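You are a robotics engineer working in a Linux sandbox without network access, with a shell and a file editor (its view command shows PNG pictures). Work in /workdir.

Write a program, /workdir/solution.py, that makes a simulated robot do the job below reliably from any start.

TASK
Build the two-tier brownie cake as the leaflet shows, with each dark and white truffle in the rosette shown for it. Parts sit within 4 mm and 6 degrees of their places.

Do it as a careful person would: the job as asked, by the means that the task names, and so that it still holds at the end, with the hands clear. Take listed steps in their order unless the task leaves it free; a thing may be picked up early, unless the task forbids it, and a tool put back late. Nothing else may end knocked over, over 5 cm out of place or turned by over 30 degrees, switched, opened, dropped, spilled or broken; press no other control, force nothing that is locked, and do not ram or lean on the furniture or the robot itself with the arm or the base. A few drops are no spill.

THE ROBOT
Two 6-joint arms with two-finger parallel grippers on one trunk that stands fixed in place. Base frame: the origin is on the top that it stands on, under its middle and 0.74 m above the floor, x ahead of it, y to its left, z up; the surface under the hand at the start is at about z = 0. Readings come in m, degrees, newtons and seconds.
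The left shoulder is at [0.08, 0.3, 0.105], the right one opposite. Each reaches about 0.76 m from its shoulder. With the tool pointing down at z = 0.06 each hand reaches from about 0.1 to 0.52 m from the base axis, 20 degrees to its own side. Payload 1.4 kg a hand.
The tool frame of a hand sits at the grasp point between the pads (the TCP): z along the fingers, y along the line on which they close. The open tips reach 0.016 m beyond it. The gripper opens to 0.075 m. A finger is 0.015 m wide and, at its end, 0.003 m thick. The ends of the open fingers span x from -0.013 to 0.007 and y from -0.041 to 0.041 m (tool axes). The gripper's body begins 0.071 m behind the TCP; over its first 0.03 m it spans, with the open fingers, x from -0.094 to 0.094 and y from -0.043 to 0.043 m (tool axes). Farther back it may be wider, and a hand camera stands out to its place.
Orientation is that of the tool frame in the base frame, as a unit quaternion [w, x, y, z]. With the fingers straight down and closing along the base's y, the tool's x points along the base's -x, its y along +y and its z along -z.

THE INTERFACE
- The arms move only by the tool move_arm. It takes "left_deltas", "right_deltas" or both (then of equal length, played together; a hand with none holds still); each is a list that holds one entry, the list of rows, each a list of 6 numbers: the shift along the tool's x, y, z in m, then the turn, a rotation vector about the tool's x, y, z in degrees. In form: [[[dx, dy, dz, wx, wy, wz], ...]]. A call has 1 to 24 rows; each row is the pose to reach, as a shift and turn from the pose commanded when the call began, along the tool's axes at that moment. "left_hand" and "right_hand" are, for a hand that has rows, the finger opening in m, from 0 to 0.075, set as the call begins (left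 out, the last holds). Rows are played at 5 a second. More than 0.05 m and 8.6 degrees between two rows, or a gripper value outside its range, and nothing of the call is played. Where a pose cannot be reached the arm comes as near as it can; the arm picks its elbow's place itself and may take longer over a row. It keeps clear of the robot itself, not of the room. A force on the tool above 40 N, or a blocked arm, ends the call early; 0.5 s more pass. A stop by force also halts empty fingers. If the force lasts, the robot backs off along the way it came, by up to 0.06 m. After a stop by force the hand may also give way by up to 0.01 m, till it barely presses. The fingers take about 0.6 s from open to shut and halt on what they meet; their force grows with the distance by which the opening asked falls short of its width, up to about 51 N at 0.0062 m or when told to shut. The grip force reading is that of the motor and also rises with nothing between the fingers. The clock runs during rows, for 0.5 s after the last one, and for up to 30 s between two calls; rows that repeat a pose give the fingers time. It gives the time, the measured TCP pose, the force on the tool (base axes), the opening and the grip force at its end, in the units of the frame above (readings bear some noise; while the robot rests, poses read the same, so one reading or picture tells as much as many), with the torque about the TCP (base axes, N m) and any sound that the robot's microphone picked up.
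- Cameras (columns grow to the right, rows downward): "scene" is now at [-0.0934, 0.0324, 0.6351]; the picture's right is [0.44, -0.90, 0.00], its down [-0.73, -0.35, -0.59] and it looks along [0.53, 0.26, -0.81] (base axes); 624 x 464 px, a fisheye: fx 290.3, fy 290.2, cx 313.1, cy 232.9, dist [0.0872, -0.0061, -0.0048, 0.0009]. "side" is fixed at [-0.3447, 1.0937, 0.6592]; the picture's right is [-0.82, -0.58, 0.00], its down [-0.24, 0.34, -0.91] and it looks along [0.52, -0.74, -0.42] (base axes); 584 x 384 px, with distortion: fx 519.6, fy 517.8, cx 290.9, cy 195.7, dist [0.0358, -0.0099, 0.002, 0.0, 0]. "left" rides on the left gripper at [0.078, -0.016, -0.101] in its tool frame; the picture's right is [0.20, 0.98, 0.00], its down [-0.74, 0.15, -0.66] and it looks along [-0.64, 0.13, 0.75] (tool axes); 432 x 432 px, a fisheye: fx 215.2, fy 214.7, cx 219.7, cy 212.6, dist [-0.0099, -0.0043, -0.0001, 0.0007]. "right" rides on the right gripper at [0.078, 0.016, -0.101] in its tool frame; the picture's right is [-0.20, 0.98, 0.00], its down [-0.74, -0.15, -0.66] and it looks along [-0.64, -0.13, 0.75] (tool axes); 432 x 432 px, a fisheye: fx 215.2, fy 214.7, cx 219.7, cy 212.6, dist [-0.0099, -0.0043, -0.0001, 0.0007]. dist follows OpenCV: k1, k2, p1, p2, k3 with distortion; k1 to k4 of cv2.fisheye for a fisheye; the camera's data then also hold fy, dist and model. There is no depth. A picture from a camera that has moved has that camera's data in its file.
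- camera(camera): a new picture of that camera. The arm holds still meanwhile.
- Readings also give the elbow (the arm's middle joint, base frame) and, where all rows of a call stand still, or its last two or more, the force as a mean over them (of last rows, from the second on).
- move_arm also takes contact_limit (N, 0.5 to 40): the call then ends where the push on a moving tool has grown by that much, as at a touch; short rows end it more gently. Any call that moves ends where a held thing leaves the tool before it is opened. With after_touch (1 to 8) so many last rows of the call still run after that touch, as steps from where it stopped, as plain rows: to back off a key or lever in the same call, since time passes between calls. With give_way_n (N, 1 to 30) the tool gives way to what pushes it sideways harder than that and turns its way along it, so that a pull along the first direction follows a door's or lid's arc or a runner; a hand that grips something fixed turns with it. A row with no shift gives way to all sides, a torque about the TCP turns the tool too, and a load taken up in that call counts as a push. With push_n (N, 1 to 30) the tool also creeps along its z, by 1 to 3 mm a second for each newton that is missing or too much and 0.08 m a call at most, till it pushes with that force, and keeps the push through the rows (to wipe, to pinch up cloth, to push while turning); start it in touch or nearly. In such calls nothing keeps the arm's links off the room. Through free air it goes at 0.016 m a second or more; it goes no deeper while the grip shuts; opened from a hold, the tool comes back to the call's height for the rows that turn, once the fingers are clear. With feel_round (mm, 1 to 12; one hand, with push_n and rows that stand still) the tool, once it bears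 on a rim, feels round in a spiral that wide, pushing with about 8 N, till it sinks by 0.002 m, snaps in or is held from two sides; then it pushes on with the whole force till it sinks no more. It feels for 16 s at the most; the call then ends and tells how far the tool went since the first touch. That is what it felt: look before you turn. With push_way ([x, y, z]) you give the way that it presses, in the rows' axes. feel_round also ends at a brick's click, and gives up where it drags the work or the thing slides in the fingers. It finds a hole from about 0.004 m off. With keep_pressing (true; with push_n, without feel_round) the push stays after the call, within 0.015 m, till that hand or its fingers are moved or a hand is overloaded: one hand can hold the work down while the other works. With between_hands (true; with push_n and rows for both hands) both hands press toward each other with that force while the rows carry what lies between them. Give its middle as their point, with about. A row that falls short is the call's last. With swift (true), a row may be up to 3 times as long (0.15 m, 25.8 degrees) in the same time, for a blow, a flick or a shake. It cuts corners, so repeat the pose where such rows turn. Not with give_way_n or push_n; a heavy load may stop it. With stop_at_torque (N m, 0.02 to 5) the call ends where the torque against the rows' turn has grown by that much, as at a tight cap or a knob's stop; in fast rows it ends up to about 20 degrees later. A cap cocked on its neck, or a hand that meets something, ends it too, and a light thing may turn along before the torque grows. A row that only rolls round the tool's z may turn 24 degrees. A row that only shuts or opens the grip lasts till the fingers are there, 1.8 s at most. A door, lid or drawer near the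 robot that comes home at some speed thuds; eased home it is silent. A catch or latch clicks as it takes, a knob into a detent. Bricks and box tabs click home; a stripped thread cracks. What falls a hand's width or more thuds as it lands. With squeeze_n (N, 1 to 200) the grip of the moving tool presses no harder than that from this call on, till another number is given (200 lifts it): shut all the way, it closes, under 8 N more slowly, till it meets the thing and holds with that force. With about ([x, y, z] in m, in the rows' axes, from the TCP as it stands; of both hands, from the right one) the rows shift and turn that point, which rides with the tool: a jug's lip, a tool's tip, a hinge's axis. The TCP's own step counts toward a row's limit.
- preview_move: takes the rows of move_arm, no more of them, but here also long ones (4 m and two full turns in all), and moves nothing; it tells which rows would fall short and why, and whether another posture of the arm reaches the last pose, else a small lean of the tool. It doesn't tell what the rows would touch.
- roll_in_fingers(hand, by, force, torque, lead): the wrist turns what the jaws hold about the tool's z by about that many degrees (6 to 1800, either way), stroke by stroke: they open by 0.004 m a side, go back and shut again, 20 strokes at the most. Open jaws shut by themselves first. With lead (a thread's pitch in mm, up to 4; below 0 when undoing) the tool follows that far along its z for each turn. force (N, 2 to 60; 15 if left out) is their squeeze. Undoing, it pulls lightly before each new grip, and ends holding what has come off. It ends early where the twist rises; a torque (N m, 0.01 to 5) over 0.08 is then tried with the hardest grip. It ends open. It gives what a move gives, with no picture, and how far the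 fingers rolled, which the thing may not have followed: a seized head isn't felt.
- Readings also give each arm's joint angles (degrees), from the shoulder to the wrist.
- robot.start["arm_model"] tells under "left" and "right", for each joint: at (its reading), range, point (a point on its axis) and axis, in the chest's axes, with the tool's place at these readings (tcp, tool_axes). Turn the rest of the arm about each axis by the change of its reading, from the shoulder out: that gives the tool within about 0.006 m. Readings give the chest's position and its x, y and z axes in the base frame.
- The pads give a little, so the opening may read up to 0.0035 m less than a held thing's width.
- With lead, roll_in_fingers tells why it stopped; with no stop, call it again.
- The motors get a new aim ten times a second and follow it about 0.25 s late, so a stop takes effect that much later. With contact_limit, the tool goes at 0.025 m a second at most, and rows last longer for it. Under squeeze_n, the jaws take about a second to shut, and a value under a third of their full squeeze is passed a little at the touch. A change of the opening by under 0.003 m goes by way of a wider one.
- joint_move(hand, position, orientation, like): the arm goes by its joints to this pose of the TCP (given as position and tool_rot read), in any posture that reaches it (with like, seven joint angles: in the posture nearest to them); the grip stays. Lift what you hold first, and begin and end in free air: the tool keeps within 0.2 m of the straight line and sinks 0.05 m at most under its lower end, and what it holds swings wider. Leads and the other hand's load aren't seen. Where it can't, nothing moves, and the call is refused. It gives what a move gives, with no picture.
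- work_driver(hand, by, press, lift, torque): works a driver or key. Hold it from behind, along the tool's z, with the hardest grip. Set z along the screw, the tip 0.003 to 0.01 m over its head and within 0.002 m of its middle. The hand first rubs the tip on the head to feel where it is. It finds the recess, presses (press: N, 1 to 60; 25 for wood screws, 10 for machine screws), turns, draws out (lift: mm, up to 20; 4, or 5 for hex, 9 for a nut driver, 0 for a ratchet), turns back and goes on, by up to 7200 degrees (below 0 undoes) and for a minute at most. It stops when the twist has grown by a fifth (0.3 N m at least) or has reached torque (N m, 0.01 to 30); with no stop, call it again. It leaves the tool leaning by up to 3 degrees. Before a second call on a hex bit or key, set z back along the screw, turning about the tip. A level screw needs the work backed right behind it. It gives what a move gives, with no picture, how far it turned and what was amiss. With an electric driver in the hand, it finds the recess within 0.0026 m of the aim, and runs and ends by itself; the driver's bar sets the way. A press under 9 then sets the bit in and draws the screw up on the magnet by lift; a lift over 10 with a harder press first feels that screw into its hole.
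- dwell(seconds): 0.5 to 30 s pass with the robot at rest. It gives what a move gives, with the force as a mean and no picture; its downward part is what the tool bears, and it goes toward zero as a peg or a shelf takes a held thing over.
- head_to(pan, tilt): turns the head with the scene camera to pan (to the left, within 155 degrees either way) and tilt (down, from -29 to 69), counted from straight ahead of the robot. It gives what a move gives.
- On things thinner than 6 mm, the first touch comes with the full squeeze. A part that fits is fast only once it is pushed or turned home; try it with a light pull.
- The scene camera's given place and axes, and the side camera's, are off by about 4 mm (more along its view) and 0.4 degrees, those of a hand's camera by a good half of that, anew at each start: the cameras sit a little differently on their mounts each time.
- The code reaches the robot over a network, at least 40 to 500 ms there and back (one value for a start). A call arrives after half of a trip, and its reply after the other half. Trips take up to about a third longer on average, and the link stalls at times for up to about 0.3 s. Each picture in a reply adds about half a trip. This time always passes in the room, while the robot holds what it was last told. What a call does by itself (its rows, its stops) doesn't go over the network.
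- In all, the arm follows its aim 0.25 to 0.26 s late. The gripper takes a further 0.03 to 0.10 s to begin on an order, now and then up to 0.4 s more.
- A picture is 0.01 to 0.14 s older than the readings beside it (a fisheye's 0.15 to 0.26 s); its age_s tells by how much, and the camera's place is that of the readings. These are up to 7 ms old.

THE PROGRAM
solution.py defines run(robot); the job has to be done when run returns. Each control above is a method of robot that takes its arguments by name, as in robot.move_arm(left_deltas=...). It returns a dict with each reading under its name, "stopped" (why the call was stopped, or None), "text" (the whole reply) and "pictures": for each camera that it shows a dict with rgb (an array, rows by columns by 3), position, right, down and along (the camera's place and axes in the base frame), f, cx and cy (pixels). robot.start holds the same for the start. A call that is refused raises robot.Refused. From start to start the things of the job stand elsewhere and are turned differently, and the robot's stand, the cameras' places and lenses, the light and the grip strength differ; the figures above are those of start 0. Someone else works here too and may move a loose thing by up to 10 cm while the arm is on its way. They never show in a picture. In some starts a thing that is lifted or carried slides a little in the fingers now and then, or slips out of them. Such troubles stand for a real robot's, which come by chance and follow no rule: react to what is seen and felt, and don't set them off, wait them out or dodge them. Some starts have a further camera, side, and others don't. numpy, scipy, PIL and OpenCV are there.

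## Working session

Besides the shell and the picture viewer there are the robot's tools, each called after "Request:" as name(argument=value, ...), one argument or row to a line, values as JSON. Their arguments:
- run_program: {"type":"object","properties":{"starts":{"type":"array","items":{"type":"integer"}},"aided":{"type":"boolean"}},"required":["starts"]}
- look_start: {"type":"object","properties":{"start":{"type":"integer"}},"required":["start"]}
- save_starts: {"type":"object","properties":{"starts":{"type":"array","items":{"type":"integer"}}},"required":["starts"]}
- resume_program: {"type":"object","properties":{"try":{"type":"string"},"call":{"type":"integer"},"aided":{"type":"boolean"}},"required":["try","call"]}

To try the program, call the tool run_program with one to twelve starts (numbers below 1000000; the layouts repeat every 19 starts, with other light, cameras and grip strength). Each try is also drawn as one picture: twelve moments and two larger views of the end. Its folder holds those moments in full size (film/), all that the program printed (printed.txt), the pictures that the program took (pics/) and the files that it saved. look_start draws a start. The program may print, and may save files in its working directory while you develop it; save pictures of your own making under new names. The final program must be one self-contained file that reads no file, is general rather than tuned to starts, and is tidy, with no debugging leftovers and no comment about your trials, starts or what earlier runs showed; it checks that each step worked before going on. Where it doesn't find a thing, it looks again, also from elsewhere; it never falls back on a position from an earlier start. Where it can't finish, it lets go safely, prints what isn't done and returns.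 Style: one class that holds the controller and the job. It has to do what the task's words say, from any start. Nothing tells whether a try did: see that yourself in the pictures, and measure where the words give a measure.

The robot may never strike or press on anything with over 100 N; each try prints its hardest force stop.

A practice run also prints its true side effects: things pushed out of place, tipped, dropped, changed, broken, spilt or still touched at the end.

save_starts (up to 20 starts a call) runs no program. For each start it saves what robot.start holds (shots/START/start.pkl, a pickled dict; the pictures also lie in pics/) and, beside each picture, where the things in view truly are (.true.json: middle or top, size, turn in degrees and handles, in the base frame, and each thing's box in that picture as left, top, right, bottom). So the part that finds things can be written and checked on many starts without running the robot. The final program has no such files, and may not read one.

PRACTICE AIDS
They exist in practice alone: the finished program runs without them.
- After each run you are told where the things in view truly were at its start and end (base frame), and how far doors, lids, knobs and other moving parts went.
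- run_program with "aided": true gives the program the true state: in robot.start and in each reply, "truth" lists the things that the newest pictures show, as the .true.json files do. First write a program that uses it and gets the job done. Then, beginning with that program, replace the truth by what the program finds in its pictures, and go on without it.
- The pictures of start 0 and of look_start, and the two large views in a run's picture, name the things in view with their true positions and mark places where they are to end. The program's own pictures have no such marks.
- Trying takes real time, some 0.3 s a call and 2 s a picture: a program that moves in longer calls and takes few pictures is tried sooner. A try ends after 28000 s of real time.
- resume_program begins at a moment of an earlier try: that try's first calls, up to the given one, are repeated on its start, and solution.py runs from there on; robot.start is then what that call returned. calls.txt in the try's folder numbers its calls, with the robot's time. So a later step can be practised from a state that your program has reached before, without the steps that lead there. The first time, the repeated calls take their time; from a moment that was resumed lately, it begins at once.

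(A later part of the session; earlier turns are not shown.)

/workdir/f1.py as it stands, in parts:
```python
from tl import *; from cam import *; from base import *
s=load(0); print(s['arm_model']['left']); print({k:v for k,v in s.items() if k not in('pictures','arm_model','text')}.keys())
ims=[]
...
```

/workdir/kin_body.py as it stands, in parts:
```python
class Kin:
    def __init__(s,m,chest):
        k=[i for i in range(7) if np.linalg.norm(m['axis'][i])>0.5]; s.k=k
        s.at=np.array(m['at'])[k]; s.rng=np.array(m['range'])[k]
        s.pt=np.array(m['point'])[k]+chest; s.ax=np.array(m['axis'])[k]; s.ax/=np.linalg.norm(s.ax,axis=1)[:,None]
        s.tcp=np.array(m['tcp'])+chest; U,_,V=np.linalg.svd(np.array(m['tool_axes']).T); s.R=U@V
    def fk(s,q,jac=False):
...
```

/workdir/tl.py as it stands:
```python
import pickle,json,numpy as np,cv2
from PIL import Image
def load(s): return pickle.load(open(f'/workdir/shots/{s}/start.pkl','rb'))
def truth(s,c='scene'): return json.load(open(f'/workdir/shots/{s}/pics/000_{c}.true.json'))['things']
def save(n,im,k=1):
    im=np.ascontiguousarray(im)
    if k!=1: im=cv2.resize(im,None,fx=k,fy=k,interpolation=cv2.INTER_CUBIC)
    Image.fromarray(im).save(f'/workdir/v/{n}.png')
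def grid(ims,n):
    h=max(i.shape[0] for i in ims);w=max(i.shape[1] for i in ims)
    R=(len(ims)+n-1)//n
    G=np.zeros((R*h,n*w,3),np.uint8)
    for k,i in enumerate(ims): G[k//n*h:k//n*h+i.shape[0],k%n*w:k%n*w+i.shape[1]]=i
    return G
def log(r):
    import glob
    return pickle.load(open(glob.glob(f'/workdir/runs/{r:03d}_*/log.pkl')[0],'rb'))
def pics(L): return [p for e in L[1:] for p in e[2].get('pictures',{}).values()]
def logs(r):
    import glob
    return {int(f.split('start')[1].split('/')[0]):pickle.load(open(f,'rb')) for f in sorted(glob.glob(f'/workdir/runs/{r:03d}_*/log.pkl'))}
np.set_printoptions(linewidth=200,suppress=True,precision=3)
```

```bash
mkdir -p /workdir/src; cd /workdir/src; cat > a_geom.py <<'E'
"""Builds the two-tier brownie cake with two soft arms, from pictures alone.

Lengths are in metres, joint angles, yaws and pitches in degrees, rotation vectors in radians.
A pose is a 4 x 4 matrix in the base frame; most helpers also take stacks of them.
"""
from itertools import product
from types import SimpleNamespace as Record

import cv2
import numpy as np
from scipy.spatial import ConvexHull
from scipy.spatial.transform import Rotation

MM = 1e-3
DEG = np.pi / 180
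UP = np.array([0.0, 0.0, 1.0])


# ------------------------------------------------------------------ poses

def unit(v):
    return v / np.maximum(np.linalg.norm(v, axis=-1, keepdims=True), 1e-12)


def pose(place=(0, 0, 0), turn=(0, 0, 0)):
    """The pose with this origin and this rotation vector."""
    place, turn = np.broadcast_arrays(np.asarray(place, float), np.asarray(turn, float))
    T = np.zeros(place.shape[:-1] + (4, 4))
    T[..., :3, :3] = Rotation.from_rotvec(turn.reshape(-1, 3).copy()).as_matrix().reshape(T[..., :3, :3].shape)
    T[..., :3, 3] = place
    T[..., 3, 3] = 1
    return T


def upright(place, yaw=0.0):
    return pose(place, np.multiply.outer(yaw, UP) * DEG)


def pointing(place, yaw, pitch):
    """A tool that closes level, tipped by pitch from straight down toward the heading yaw."""
    return upright(place, yaw) @ pose(turn=np.multiply.outer(180 - np.asarray(pitch), [0, DEG, 0]))


def lifted(T, height):
    return pose(np.multiply.outer(height, UP)) @ T


def inverse(T):
    return np.linalg.inv(T)


def carry(T, points):
    return points @ np.swapaxes(T[..., :3, :3], -1, -2) + T[..., None, :3, 3]


def gap(A, B):
    """The shift and the rotation vector that lead from pose B to pose A, in the outer axes."""
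    R = A[..., :3, :3] @ np.swapaxes(B[..., :3, :3], -1, -2)
    turn = Rotation.from_matrix(R.reshape(-1, 3, 3)).as_rotvec().reshape(R.shape[:-1])
    return np.concatenate([A[..., :3, 3] - B[..., :3, 3], turn], -1)


def heading(v):
    return np.arctan2(v[..., 1], v[..., 0]) / DEG


def wrapped(angle):
    return (angle + 180) % 360 - 180


def tilt(T):
    return np.arccos(np.clip(T[2, 2], -1, 1)) / DEG


def spread(shift_mm, turn_deg):
    """Standard deviations of a pose."""
    return np.r_[np.broadcast_to(shift_mm, 3) * MM, np.broadcast_to(turn_deg, 3) * DEG]


def around(count, first=0.0):
    """Level unit vectors, evenly round a circle."""
    angle = (first + np.arange(count) * 360 / count) * DEG
    return np.c_[np.cos(angle), np.sin(angle), np.zeros(count)]


# ------------------------------------------------------------------ shapes (given in mm)

def lathe(*profile, sides=48):
    return np.vstack([around(sides) * r + UP * z for r, z in profile]) * MM


def block(xs, ys, zs):
    return np.array(list(product(xs, ys, zs)), float) * MM


def solid(corners):
    """A convex body: its bounding planes and a ball round it."""
    planes = np.unique(ConvexHull(corners).equations.round(6), axis=0)
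    middle = (corners.min(0) + corners.max(0)) / 2
    return Record(planes=planes, middle=middle, radius=np.linalg.norm(corners - middle, axis=1).max())


def post(radius, foot, top):
    return solid(lathe((radius * 1.01, foot), (radius * 1.01, top), sides=16))


def placed(body, T):
    return Record(planes=body.planes @ inverse(T), middle=T[:3, :3] @ body.middle + T[:3, 3], radius=body.radius)


def beads(radius, *corners):
    """Balls (x, y, z, radius) in a row along a chain of points."""
    rows = [np.linspace(a, b, int(np.ceil(np.linalg.norm(np.subtract(b, a)) / max(radius, 7))) + 1)
            for a, b in zip(corners, corners[1:] or corners)]
    points = np.unique(np.vstack(rows).round(3), axis=0)
    return np.c_[points, np.full(len(points), radius)] * MM


def hoop(radius, z, thickness):
    """Balls along the inside of a round edge."""
    count = int(2 * np.pi * radius / max(1.4 * thickness, 9))
    return np.c_[around(count) * (radius - thickness) + UP * z, np.full(count, thickness)] * MM


def clearance(balls, bodies, most=0.05):
    """For each set of balls, the least room to any of the bodies."""
    room = np.full(balls.shape[:-1], most)
    for body in bodies:
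        near = np.linalg.norm(balls[..., :3] - body.middle, axis=-1) - balls[..., 3] < body.radius + most
        close = balls[near]
        distance = (close[:, :3] @ body.planes[:, :3].T + body.planes[:, 3]).max(1) - close[:, 3]
        room[near] = np.minimum(room[near], distance)
    return room.min(-1)


def hidden(eye, points, bodies, margin):
    """Which points have one of the bodies between them and the eye."""
    behind = np.zeros(len(points), bool)
    for body in bodies:
        outside = body.planes[:, :3] @ eye + body.planes[:, 3] - margin
        rate = (points - eye) @ body.planes[:, :3].T + 1e-12
        crossing = -outside / rate
        enter = np.where(rate < 0, crossing, 0).max(1).clip(0)
        leave = np.where(rate > 0, crossing, 1).min(1).clip(None, 1)
        behind |= enter < leave
    return behind


# ------------------------------------------------------------------ the arms

JOINTS = [0, 1, 3, 4, 5, 6]
FRICTION = np.array([0.35, 0.95, 0.85, 0.6, 0.68, 0.62])        # how far a joint trails its aim
PLAY = np.array([0.178, 0.054, 0.009, 0.054, 0.112, 0.111])     # how far a link trails its motor
FLEX = np.array([0, 0.067, 0.106, 0.515, 0.737, 0])             # degrees per N m
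# What is learnt about an arm: joint offsets, shift and tilt of its base, shift and turn of its camera.
ARM_DOUBT = np.r_[0.6, 0.8, 0.5, 3.5, 1.8, 3.5, spread([15, 15, 0.8], [0.6, 0.6, 0.01]), spread(2.2, 0.22)]
OPEN = 0.075
# A finger from its tip back: tool z, x of its far side, thickness. Its near side is at x = 7.5.
FINGER = ((16, -8, 3), (-12, -30, 7), (-46, -50, 25), (-71, -65, 25))
FINGER_BODIES = [solid(np.vstack([block((far, 7.5), (0, side * thick), (z,)) for z, far, thick in pair]))
                 for side in (-1, 1) for pair in (FINGER[:2], FINGER[1:])]
FINGER_BALLS = np.vstack([beads(r, (7.5 - r, r, z), (far + r, r, z)) for z, far, r in (
    (14.5, -8, 1.5), (9, -13, 2), (2, -19, 2.5), (-6, -25, 3), (-14, -31, 4), (-23, -37, 6.5),
    (-34, -43, 9.5), (-47, -51, 12.5), (-62, -60, 12.5))])
PALM_BODY = solid(block((-94, 14), (-62, 62), (-190, -58)))
PALM_BALLS = np.vstack([beads(15, (-80, y, -86), (0, y, -86)) for y in (-33, 0, 33)]
                       + [beads(17, (20, y, -92), (78, y, -92)) for y in (-18, 18)]
                       + [beads(20, (75, 0, -112), (-10, 0, -170)), beads(36, (-44, 0, -115), (-44, 0, -190))])


def make_arm(name, start):
    model, chest = start["arm_model"][name], np.array(start["chest position"])
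    axes = unit(np.array(model["axis"], float)[JOINTS])
    points = np.array(model["point"])[JOINTS] + chest
    screws = np.zeros((6, 4, 4))
    screws[:, :3, :3] = np.cross(np.eye(3), axes[:, None])
    screws[:, :3, 3] = np.cross(points, axes)
    home = pose(np.array(model["tcp"]) + chest, Rotation.from_matrix(np.transpose(model["tool_axes"])).as_rotvec())
    return Record(name=name, side=np.sign(points[0, 1]), axes=axes, points=points, screws=screws, home=home,
                  at=np.array(model["at"])[JOINTS], limits=np.array(model["range"])[JOINTS],
                  errors=np.zeros(len(ARM_DOUBT)), slack=np.zeros(6), held=None, grip=None, opening=OPEN)


def linkage(arm, q):
    """The tool's pose as the motors would read it, with each joint's axis and a point on it."""
    T, axes, points = np.eye(4), [], []
    for j, screw in enumerate(arm.screws):
        angle = (q[..., j, None, None] - arm.at[j]) * DEG
        T = T @ (np.eye(4) + np.sin(angle) * screw + (1 - np.cos(angle)) * (screw @ screw))
        axes.append(T[..., :3, :3] @ arm.axes[j])
        points.append(T[..., :3, :3] @ arm.points[j] + T[..., :3, 3])
    return T @ arm.home, np.stack(axes, -2), np.stack(points, -2)


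def read_tool(arm, q):
    return linkage(arm, q)[0]


def true_tool(arm, q, errors=None):
    """The tool's pose with the arm's learnt errors and its sag under its own weight."""
    errors = arm.errors if errors is None else errors
    T, axes, points = linkage(arm, q + errors[..., :6])
    weights = ((1.3, 1, (points[..., 1, :] + points[..., 2, :]) / 2),
               (1.0, 2, (points[..., 2, :] + points[..., 3, :]) / 2),
               (0.6, 3, points[..., 4, :]), (0.9, 5, T[..., :3, 3] - 0.11 * T[..., :3, 2]))
    torque = sum((np.cross(place[..., None, :] - points, -9.81 * mass * UP) * axes).sum(-1) * (np.arange(6) <= last)
                 for mass, last, place in weights)
    base = pose(arm.points[0] + errors[..., 6:9], errors[..., 9:12]) @ pose(-arm.points[0])
    return base @ read_tool(arm, q + errors[..., :6] + FLEX * torque)


def solve(arm, goal, q=None, model=true_tool, rounds=12):
    """Joint angles that bring the tool to the goal, and whether they do so well within the joints' ranges."""
    if q is None:
        q = np.tile([0.0, 10, 90, 50, 90, 0], goal.shape[:-2] + (1,))
        bearing = heading(goal[..., :3, 3] - 0.1 * goal[..., :3, 2] - arm.points[0])
        q[..., 0] = -bearing
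        q[..., 5] = wrapped(bearing + 90 - heading(goal[..., :3, 1])).clip(-100, 100)
    q = q + np.zeros(goal.shape[:-2] + (6,))
    scale = np.array([1, 1, 1, 0.2, 0.2, 0.2])
    for _ in range(rounds):
        T, axes, points = linkage(arm, q)
        miss = gap(goal, model(arm, q)) * scale
        if np.abs(miss).max() < 1e-5:
            break
        effect = np.concatenate([np.cross(axes, T[..., None, :3, 3] - points), axes], -1) * scale
        normal = effect @ np.swapaxes(effect, -1, -2) + 1e-5 * np.eye(6)
        step = np.linalg.solve(normal, effect @ miss[..., None])[..., 0] / DEG
        q = q + step / np.maximum(1, np.abs(step).max(-1, keepdims=True) / 30)
    return q, (np.abs(miss).max(-1) < 3e-4) & (leeway(arm, q) > 0)


def leeway(arm, q):
    """Degrees left to the nearest limit; a bent elbow keeps the arm stiff and off its own base."""
    low = np.maximum(arm.limits[:, 0] + 2, [-125, -60, 14, -80, 25, -180])
    high = np.minimum(arm.limits[:, 1] - 2, [125, 100, 146, 180, 155, 180])
    return np.minimum(q - low, high - q).min(-1)


def arm_balls(arm, q, opening, load=None):
    """Balls that fill the arm, its hand and a load (balls in the tool frame) in each posture."""
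    T = true_tool(arm, q)
    points = linkage(arm, q)[2]
    mix = np.vstack([np.linspace(np.eye(6)[a], np.eye(6)[a + 1], n, endpoint=False)
                     for a, n in ((1, 7), (2, 7), (3, 2), (4, 1))])
    links = np.concatenate([mix @ points, np.full(q.shape[:-1] + (len(mix), 1), 0.045)], -1)
    finger = FINGER_BALLS + [0, opening / 2, 0, 0]
    hand = np.vstack([PALM_BALLS, finger, finger * [1, -1, 1, 1]] + ([] if load is None else [load]))
    radii = np.broadcast_to(hand[:, 3:], q.shape[:-1] + (len(hand), 1))
    return np.concatenate([links, np.concatenate([carry(T, hand[:, :3]), radii], -1)], -2)


def hand_bodies(T, opening):
    shifts = [pose([0, side * opening / 2, 0]) for side in (-1, -1, 1, 1)]
    return [placed(body, T @ shift) for body, shift in zip(FINGER_BODIES, shifts)] + [placed(PALM_BODY, T)]

E
cd /workdir; cat > t1.py <<'E'
import sys,time; sys.path.insert(0,'src')
from a_geom import *; from tl import *
s=load(0)
for h in('left','right'):
    a=make_arm(h,s); q=np.array(s[h+'_joint angles'])[JOINTS]; print(read_tool(a,q)[:3,3],s[h+'_position'],true_tool(a,q)[:3,3])
    Y,P=np.meshgrid(np.arange(-90,91,15.),np.arange(0,50,10.)); G=pointing([.35,.1*a.side,.1],Y.ravel(),P.ravel()); t=time.time(); q,ok=solve(a,G); print(time.time()-t,ok.reshape(Y.shape)*1,q[6],q[8])
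    print(arm_balls(a,q,.075).shape, len(FINGER_BALLS),len(PALM_BALLS))
E
python t1.py
```

```text
[0.397 0.294 0.114] [0.3974, 0.2945, 0.1144] [0.396 0.294 0.109]
0.010230064392089844 [[1 1 1 1 1 1 1 1 1 1 0 0 0]
 [1 1 1 1 1 1 1 1 1 1 0 0 0]
 [1 1 1 1 1 1 1 1 1 1 0 0 0]
 [1 1 1 1 1 1 1 1 1 1 0 0 0]
 [1 1 1 1 1 1 1 1 1 1 0 0 0]] [30.912 25.788 77.177 75.991 89.847 30.915] [28.478 22.014 82.608 74.277 89.749 58.481]
(65, 145, 4) 43 42
[ 0.398 -0.295  0.122] [0.3977, -0.2952, 0.122] [ 0.396 -0.295  0.117]
0.00823068618774414 [[0 1 1 1 1 1 1 1 1 1 1 1 1]
 [0 1 1 1 1 1 1 1 1 1 1 1 1]
 [0 1 1 1 1 1 1 1 1 1 1 1 1]
 [0 0 1 1 1 1 1 1 1 1 1 1 1]
 [0 0 1 1 1 1 1 1 1 1 1 1 1]] [30.904 25.768 77.214 75.972 89.851 30.904] [34.07  27.416 74.769 76.793 89.978  4.069]
(65, 145, 4) 43 42
```

```bash
cd /workdir/src; python - <<'E'
s=open('a_geom.py').read()
s=s.replace("q[..., 0] = -bearing\n","q[..., 0] = -bearing * arm.side\n").replace("q[..., 5] = wrapped(bearing + 90 - heading(goal[..., :3, 1])).clip(-100, 100)","q[..., 5] = wrapped(heading(goal[..., :3, 1]) - 90 - bearing).clip(-100, 100) * arm.side")
open('a_geom.py','w').write(s)
E
cat > b_kinds.py <<'E'

# ------------------------------------------------------------------ the things
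# A thing's frame is at the middle of its foot. The cake's -y side has the plaque's slot.

CAKE_TOP = 53.5 * MM
ROSETTES = around(6) * 75.8 * MM
HOLES = around(3, 90) * 32.9 * MM
SLOT = np.array([0, -86.4 * MM, 0])


def kind(name, outlines, bodies, balls, height, width=0.0, tips=0.0, squeeze=10):
    """outlines: convex point sets, each with the sign of the step in brightness across its rim (0: any).

    width is the part between the fingers, tips how high over the foot they end, squeeze their force.
    """
    return Record(name=name, outlines=outlines, bodies=bodies, balls=balls, height=height * MM,
                  width=width * MM, tips=tips * MM, squeeze=squeeze)


def rod(name, radius, length, bevel, **grip):
    shape = lathe((radius - bevel, 0), (radius, bevel), (radius, length - bevel), (radius - bevel, length))
    return kind(name, [(shape, 0)], [post(radius, 0, length)], beads(radius, (0, 0, radius), (0, 0, length - radius)),
                length, 2 * radius, **grip)


def truffle(name):
    shape = lathe((9, 0), (11.3, 3), (12, 7), (12, 10), (11.1, 14.6), (8.5, 18.5), (4.6, 21.1), (0, 22))
    return kind(name, [(shape, 0)], [post(12, 0, 22)], beads(12, (0, 0, 11)), 22, 24, tips=7.5, squeeze=8)


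def layer(name, height, hole):
    outlines = [(lathe((29.5, 0), (29.5, height)), 0), (lathe((29.5, height)), 0), (lathe((hole, height)), 1)]
    return kind(name, outlines, [post(29.5, 0, height)], hoop(29.5, height / 2, height / 2), height, 59, tips=4)


CAKE = kind("cake", [], [post(118, 0, 4), post(100, 0, 53.5)]
            + [placed(post(19, 50, 61), pose(place)) for place in ROSETTES]
            + [solid(block((-18, 18), (-95, -78), (50, 61)))], None, 61)
PILLAR = rod("pillar", 7.5, 95, 1, tips=56, squeeze=15)
CANDLE = rod("candle", 5, 62, 0.5, tips=34)
DARK = truffle("dark truffle")
WHITE = truffle("white truffle")
PLAQUE = kind("plaque", [(block((-17, 17), (-2.5, 2.5), (0, 36)), 0)], [solid(block((-17, 17), (-2.5, 2.5), (0, 36)))],
              np.vstack([beads(2.5, (-14.5, 0, z), (14.5, 0, z)) for z in (2.5, 18, 33.5)]), 36, 5, tips=16)
PLATE = kind("tier plate", [(lathe((49.3, 8), (49.3, 12)), 0), (lathe((4, 12), (4, 62)), 0)],
             [post(50, 0, 12), post(4, 12, 62)], np.vstack([hoop(50, 6, 6), hoop(30, 6, 6)]), 62, 8, tips=20, squeeze=20)
BROWNIE = layer("brownie layer", 20, 5)
COFFEE = layer("coffee sponge layer", 20, 5)
ICED = layer("iced top layer", 24, 6)

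E
cat > c_vision.py <<'E'

# ------------------------------------------------------------------ pictures

def camera_pose(picture):
    axes = np.transpose([picture["right"], picture["down"], picture["along"]])
    return pose(picture["position"], Rotation.from_matrix(axes).as_rotvec())


def make_view(picture, T):
    """A picture with its camera's pose; the square root evens out the grain of dark and bright parts."""
    rgb = np.asarray(picture["rgb"])
    rows, columns = np.indices(rgb.shape[:2])
    rim = (rgb.max(2) < 6) & (np.hypot(columns - picture["cx"], rows - picture["cy"]) > 0.9 * picture["f"])
    blind = cv2.dilate(rim.astype(np.uint8), np.ones((13, 13)))
    blind[:5] = blind[-5:] = blind[:, :5] = blind[:, -5:] = 1
    return Record(rgb=rgb, tone=cv2.GaussianBlur(np.sqrt(rgb.astype(np.float32)), (0, 0), 0.7), blind=blind, T=T,
                  focus=np.array([picture["f"], picture["fy"]]), centre=np.array([picture["cx"], picture["cy"]]),
                  bend=np.r_[picture["dist"][3::-1], 1], bodies=[])


def project(view, points):
    seen = (points - view.T[:3, 3]) @ view.T[:3, :3]
    off = np.hypot(seen[..., 0], seen[..., 1]) + 1e-12
    angle = np.arctan2(off, seen[..., 2])
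    return view.centre + view.focus * seen[..., :2] * (angle * np.polyval(view.bend, angle ** 2) / off)[..., None]


def sight(view, pixels):
    """The directions in which these pixels look."""
    flat = (pixels - view.centre) / view.focus
    angle = off = np.linalg.norm(flat, axis=-1, keepdims=True) + 1e-12
    for _ in range(8):
        angle = off / np.polyval(view.bend, angle ** 2)
    return np.concatenate([flat * np.sin(angle) / off, np.cos(angle)], -1) @ view.T[:3, :3].T


def sample(image, pixels, outside=0):
    pixels = pixels.astype(np.float32)
    grid = pixels.reshape(-1, pixels.shape[-2], 2)
    how = cv2.INTER_NEAREST if image.dtype == np.uint8 and image.ndim == 2 else cv2.INTER_CUBIC
    values = cv2.remap(image, grid[..., 0], grid[..., 1], how, borderValue=outside)
    return values.reshape(pixels.shape[:-1] + image.shape[2:])


def visible(view, points, bodies, margin=1.5 * MM):
    return (sample(view.blind, project(view, points), 1) == 0) & ~hidden(view.T[:3, 3], points, view.bodies + bodies, margin)


# ------------------------------------------------------------------ outlines and their match with a picture

def convex_outline(corners, eye, step):
    """Points along the outline of a convex body as seen from the eye, step radians apart, with outward normals."""
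    ahead = unit(corners.mean(0) - eye)
    across = unit(np.cross(ahead, np.eye(3)[np.abs(ahead).argmin()]))
    rays = corners - eye
    flat = rays @ np.c_[across, np.cross(ahead, across)] / (rays @ ahead).clip(1e-3)[:, None]
    order = cv2.convexHull((flat * 1e3).astype(np.float32), returnPoints=False).ravel()
    ring = corners[np.r_[order, order[0]]]
    run = np.r_[0, np.cumsum(np.linalg.norm(np.diff(unit(ring - eye), axis=0), axis=1))]
    count = int(np.clip(run[-1] / step, 12, 140))
    at = (np.arange(count) + 0.5) * run[-1] / count
    points = np.stack([np.interp(at, run, column) for column in ring.T], 1)
    normals = unit(np.cross(np.diff(ring, axis=0)[np.searchsorted(run, at) - 1], points - eye))
    return points, normals * np.sign((normals * (points - corners.mean(0))).sum(1))[:, None]


def piping_outline(line, outward, half_width, half_height, eye):
    """One side of the outline of a level bead of oval section that runs along the line."""
    normals = unit(np.cross(np.cross(UP, outward), line - eye))
    normals *= np.sign((normals * outward).sum(1))[:, None]
    level, high = (normals * outward).sum(1) * half_width, normals[:, 2] * half_height
    size = np.hypot(level, high)[:, None] + 1e-12
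    return line + (outward * (level * half_width)[:, None] + np.outer(high * half_height, UP)) / size, normals


def cake_outline(eye):
    pieces, ways = [], around(24, 7.5)
    for place, side in product(ROSETTES, (1, -1)):
        pieces.append(piping_outline(place + 56.9 * MM * UP + ways * 15.6 * MM, side * ways, 3.8 * MM, 4.4 * MM, eye) + (-1,))
    for place in HOLES:
        pieces.append(piping_outline(place + 53 * MM * UP + around(10) * 7.5 * MM, around(10), 1e-6, 1e-6, eye) + (1,))
    for side in (-1, 1):
        line = SLOT + np.linspace([-12, side * 8.3, 58.3], [12, side * 8.3, 58.3], 6) * MM
        pieces.append(piping_outline(line, np.tile([0.0, side, 0], (6, 1)), 1e-6, 4.5 * MM, eye) + (-1,))
    points, normals = piping_outline(around(96, 2) * 99 * MM + 52 * MM * UP, around(96, 2), MM, MM, eye)
    far = normals[:, 2] > 0.05
    return pieces + [(points[far], normals[far], 1)]


def outline(view, sort, T, bodies, margin):
    """Where a thing of this kind at T shows its edges: points, pixels, normals in the picture, signs, visibility."""
    eye = carry(inverse(T), view.T[None, :3, 3])[0]
    if sort is CAKE:
        pieces = cake_outline(eye)
    else:
        pieces = [convex_outline(corners, eye, 2.2 / view.focus[0]) + (sign,) for corners, sign in sort.outlines]
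    points = carry(T, np.vstack([piece[0] for piece in pieces]))
    normals = np.vstack([piece[1] for piece in pieces]) @ T[:3, :3].T
    pixels = project(view, points)
    along = unit(project(view, points + 1e-4 * np.cross(normals, unit(points - view.T[:3, 3]))) - pixels)
    across = along[:, ::-1] * [-1, 1]
    across *= np.sign(((project(view, points + 1e-4 * normals) - pixels) * across).sum(1))[:, None]
    keep = visible(view, points, bodies, margin)
    signs = np.concatenate([np.full(len(piece[0]), piece[2]) for piece in pieces])
    return Record(points=points[keep], pixels=pixels[keep], across=across[keep], signs=signs[keep], share=keep.mean())


def steepness(change, signs):
    """How strong a change of colour is as an edge of the given sign; tints count more than shades."""
    shade = change.mean(-1)
    tint = ((change - shade[..., None]) ** 2).mean(-1)
    return np.where(signs == 0, np.sqrt(shade ** 2 + 4 * tint), signs * change[..., :2].mean(-1))


def nearest_edges(view, line, reach):
    """For each outline point, how many pixels outward its best edge lies, and how strong that is."""
    steps = np.arange(-reach - 1, reach + 1.01, 0.5)
    probe = line.pixels[:, None] + steps[:, None] * line.across[:, None]
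    along = (line.across[:, ::-1] * [-1, 1])[:, None]
    profile = sum(sample(view.tone, probe + k * along) for k in (-1, 0, 1)) / 3
    slope = steepness(profile[:, 2:] - profile[:, :-2], line.signs[:, None])
    left, middle, right = slope[:, :-2], slope[:, 1:-1], slope[:, 2:]
    merit = np.sqrt(middle.clip(0)) * (middle >= left) * (middle >= right) * np.exp(-0.5 * (steps[2:-2] / reach) ** 2)
    best = np.arange(len(merit)), merit.argmax(1)
    bend = np.minimum(left[best] - 2 * middle[best] + right[best], -1e-9)
    found = merit[best] > 0
    return (steps[2:-2][best[1]] + 0.25 * (left[best] - right[best]) / bend) * found, middle[best] * found


def rough_match(view, sort, T, bodies, reach, spins):
    """Slides the outline over the picture, up to reach pixels, and returns the pose where it lies best."""
    soft = cv2.GaussianBlur(view.tone, (0, 0), 1.6 if sort is CAKE and reach > 15 else 0.8)
    slopes = [cv2.Sobel(soft, -1, *way) / 8 * (1 - view.blind[..., None]) for way in ((1, 0), (0, 1))]
    ticks = np.linspace(-reach, reach, 2 * int(min(reach, 18)) + 1)
    shifts = np.array(list(product(ticks, ticks)))
    eye, best = view.T[:3, 3], (-np.inf, T)
    for spin in spins:
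        trial = pose(T[:3, 3], unit(T[:3, 3] - eye) * spin * DEG) @ pose(-T[:3, 3]) @ T
        line = outline(view, sort, trial, bodies, 1.5 * MM)
        if len(line.points) < 6:
            continue
        probe = line.pixels + shifts[:, None]
        change = sum(sample(slopes[k], probe) * line.across[:, k, None] for k in (0, 1))
        merit = steepness(change, line.signs).clip(-0.25, 0.4).mean(1) * (1 - 0.15 * (shifts ** 2).sum(1) / reach ** 2)
        if merit.max() > best[0]:
            middle = line.pixels.mean(0)
            old, new = sight(view, np.array([middle, middle + shifts[merit.argmax()]]))
            swing = pose(eye, np.cross(old, new)) @ pose(-eye)
            moved = swing @ trial if sort is CAKE else pose(carry(swing, trial[None, :3, 3])[0] - trial[:3, 3]) @ trial
            best = merit.max(), moved
    return best[1]


def match(views, sort, guess, doubt, bodies=(), reach=0, spins=(0,), pivot=None, margin=1.5 * MM):
    """Fits a thing's pose to its edges in the views.

    doubt holds the standard deviations of the guess in the axes of the pivot, by default the thing's own foot.
    The result has the pose T, what the edges tell about it (info), the share of the outline that was
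    in view, and the share of that which found its edge (score).
    """
    pivot = pose(guess[:3, 3]) if pivot is None else pivot
    bodies = list(bodies)
    T = rough_match(views[-1], sort, guess, bodies, reach, spins) if reach else guess
    result = Record(T=guess, score=0.0, share=0.0)
    prior = np.diag(1 / np.r_[doubt, 0.35] ** 2)
    for width in (6, 4, 3, 2.5, 2.5) if sort is CAKE else (4, 3, 2, 2):
        rows, found, strong, share = [], [], [], 0.0
        for view in views:
            line = outline(view, sort, T, bodies, margin)
            if len(line.points) < 6:
                continue
            offsets, strength = nearest_edges(view, line, width)
            nudges = pivot @ pose(*np.split(1e-5 * np.eye(6), 2, axis=1)) @ inverse(pivot)
            effect = ((project(view, carry(nudges, line.points)) - line.pixels) * line.across).sum(-1).T / 1e-5
            rows.append(np.c_[effect, -np.ones(len(effect)) * (sort is not CAKE)])
            found.append(offsets)
            strong.append(((strength - 0.08) / 0.3).clip(0, 1))
            share = max(share, line.share)
        if not rows:
            return result
        rows, found, strong = np.vstack(rows), np.concatenate(found), np.concatenate(strong)
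        so_far = np.r_[gap(inverse(pivot) @ T @ inverse(guess) @ pivot, np.eye(4)), 0]
        step = np.zeros(7)
        for _ in range(6):
            weight = strong / (1 + ((found - rows @ step) / (width / 4 + 0.1)) ** 2) ** 2 / 0.6 ** 2
            info = rows.T @ (rows * weight[:, None])
            step = np.linalg.solve(info + prior, rows.T @ (weight * found) - prior @ so_far)
        T = pivot @ pose(step[:3], step[3:6]) @ inverse(pivot) @ T
        score = np.mean((np.abs(found - rows @ step) < 0.9) * strong.clip(0, 0.5) * 2)
        result = Record(T=T, info=info[:6, :6], score=score, share=share, swell=-step[6])
    return result

E
cd ..; cat > t2.py <<'E'
exec(''.join(open(f'src/{f}.py').read() for f in('a_geom','b_kinds','c_vision')))
from tl import *; import time
G,F=pickle.load(open('F.pkl','rb')); print(len(F),F[0].keys())
for f in F[::9]:
    v=make_view(f['p'],camera_pose(f['p'])); T=np.eye(4); T[:3,:3]=f['Rk']; T[:3,3]=f['c']
    R=Rotation.from_quat(np.roll(f['r'][f['h']+'_tool_rot'],-1)).as_rotvec(); v.bodies=hand_bodies(pose(f['r'][f['h']+'_position'],R),.075)
    t=time.time(); m=match([v],CAKE,T,spread(30,6),reach=36,spins=(-6,-3,0,3,6)); e=(inverse(m.T)@v.T)[:3,3]
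    print(f['s'],f['h'],round(time.time()-t,2),round(m.score,2),round(m.share,2),(e-f['t1'])*1e3,np.sqrt(np.diag(np.linalg.inv(m.info)))*1e3)
E
python t2.py
```

```text
186 dict_keys(['s', 'h', 'p', 'Rk', 'c', 'qc', 'tag', 'r', 'Rc', 'tc', 'K', 'R1', 't1', 'i'])
16 left 0.23 0.97 0.46 [-0.965 -0.098 -0.258] [0.558 0.54  0.389 3.362 3.36  3.15 ]
16 left 0.33 0.9 0.76 [-0.139 -0.043 -0.154] [0.139 0.21  0.183 1.803 2.324 1.356]
16 left 0.3 0.95 0.8 [0.03  0.027 0.377] [0.319 0.163 0.256 2.372 2.021 1.476]
16 left 0.41 0.95 0.94 [-0.1   -0.145 -0.119] [0.15  0.158 0.171 2.193 1.996 1.1  ]
16 left 0.4 0.95 0.99 [-0.314 -0.09  -0.174] [0.153 0.157 0.179 2.123 2.066 1.102]
16 right 0.29 0.92 0.67 [-0.023  0.056  0.072] [0.295 0.23  0.199 2.172 1.88  1.86 ]
16 right 0.35 0.78 0.81 [0.185 0.055 0.24 ] [0.412 0.147 0.193 1.939 1.574 1.86 ]
3 left 0.3 0.9 0.76 [0.222 0.031 0.277] [0.534 0.251 0.338 2.257 2.229 1.66 ]
3 left 0.31 0.92 0.82 [ 0.005 -0.058  0.073] [0.196 0.23  0.154 1.685 1.454 1.427]
3 left 0.28 0.89 0.61 [0.311 0.052 0.58 ] [0.161 0.381 0.236 2.601 2.215 1.822]
3 left 0.41 0.96 0.96 [-0.147 -0.07  -0.154] [0.178 0.169 0.199 2.252 2.15  1.22 ]
3 right 0.41 0.63 0.77 [-1.87  -1.781  1.467] [0.168 0.446 0.226 2.857 2.187 2.138]
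3 right 0.33 0.92 0.87 [ 0.165 -0.016 -0.122] [0.227 0.145 0.17  2.064 1.739 1.245]
3 right 0.31 0.91 0.8 [-0.244 -0.403  0.099] [0.399 0.397 0.375 2.344 2.666 1.694]
9 left 0.3 0.95 0.65 [-0.035 -0.116 -0.175] [0.207 0.264 0.177 2.339 2.037 1.64 ]
9 left 0.22 0.98 0.39 [-0.04  -0.047  0.695] [0.22  0.669 0.463 4.553 3.476 2.338]
9 left 0.48 0.87 0.81 [ 0.15   0.017 -0.169] [0.321 0.242 0.168 1.756 1.463 1.805]
9 left 0.41 0.96 0.93 [-0.014 -0.233 -0.101] [0.155 0.2   0.219 2.329 2.131 1.303]
9 right 0.34 0.94 0.89 [0.15  0.073 0.132] [0.327 0.166 0.277 2.493 2.198 1.52 ]
9 right 0.29 0.62 0.73 [ 0.066  0.367 -0.708] [0.233 0.369 0.28  2.356 2.831 2.115]
9 right 0.18 0.85 0.34 [-0.979  0.209  0.929] [0.409 0.581 0.449 5.348 6.416 2.916]
```

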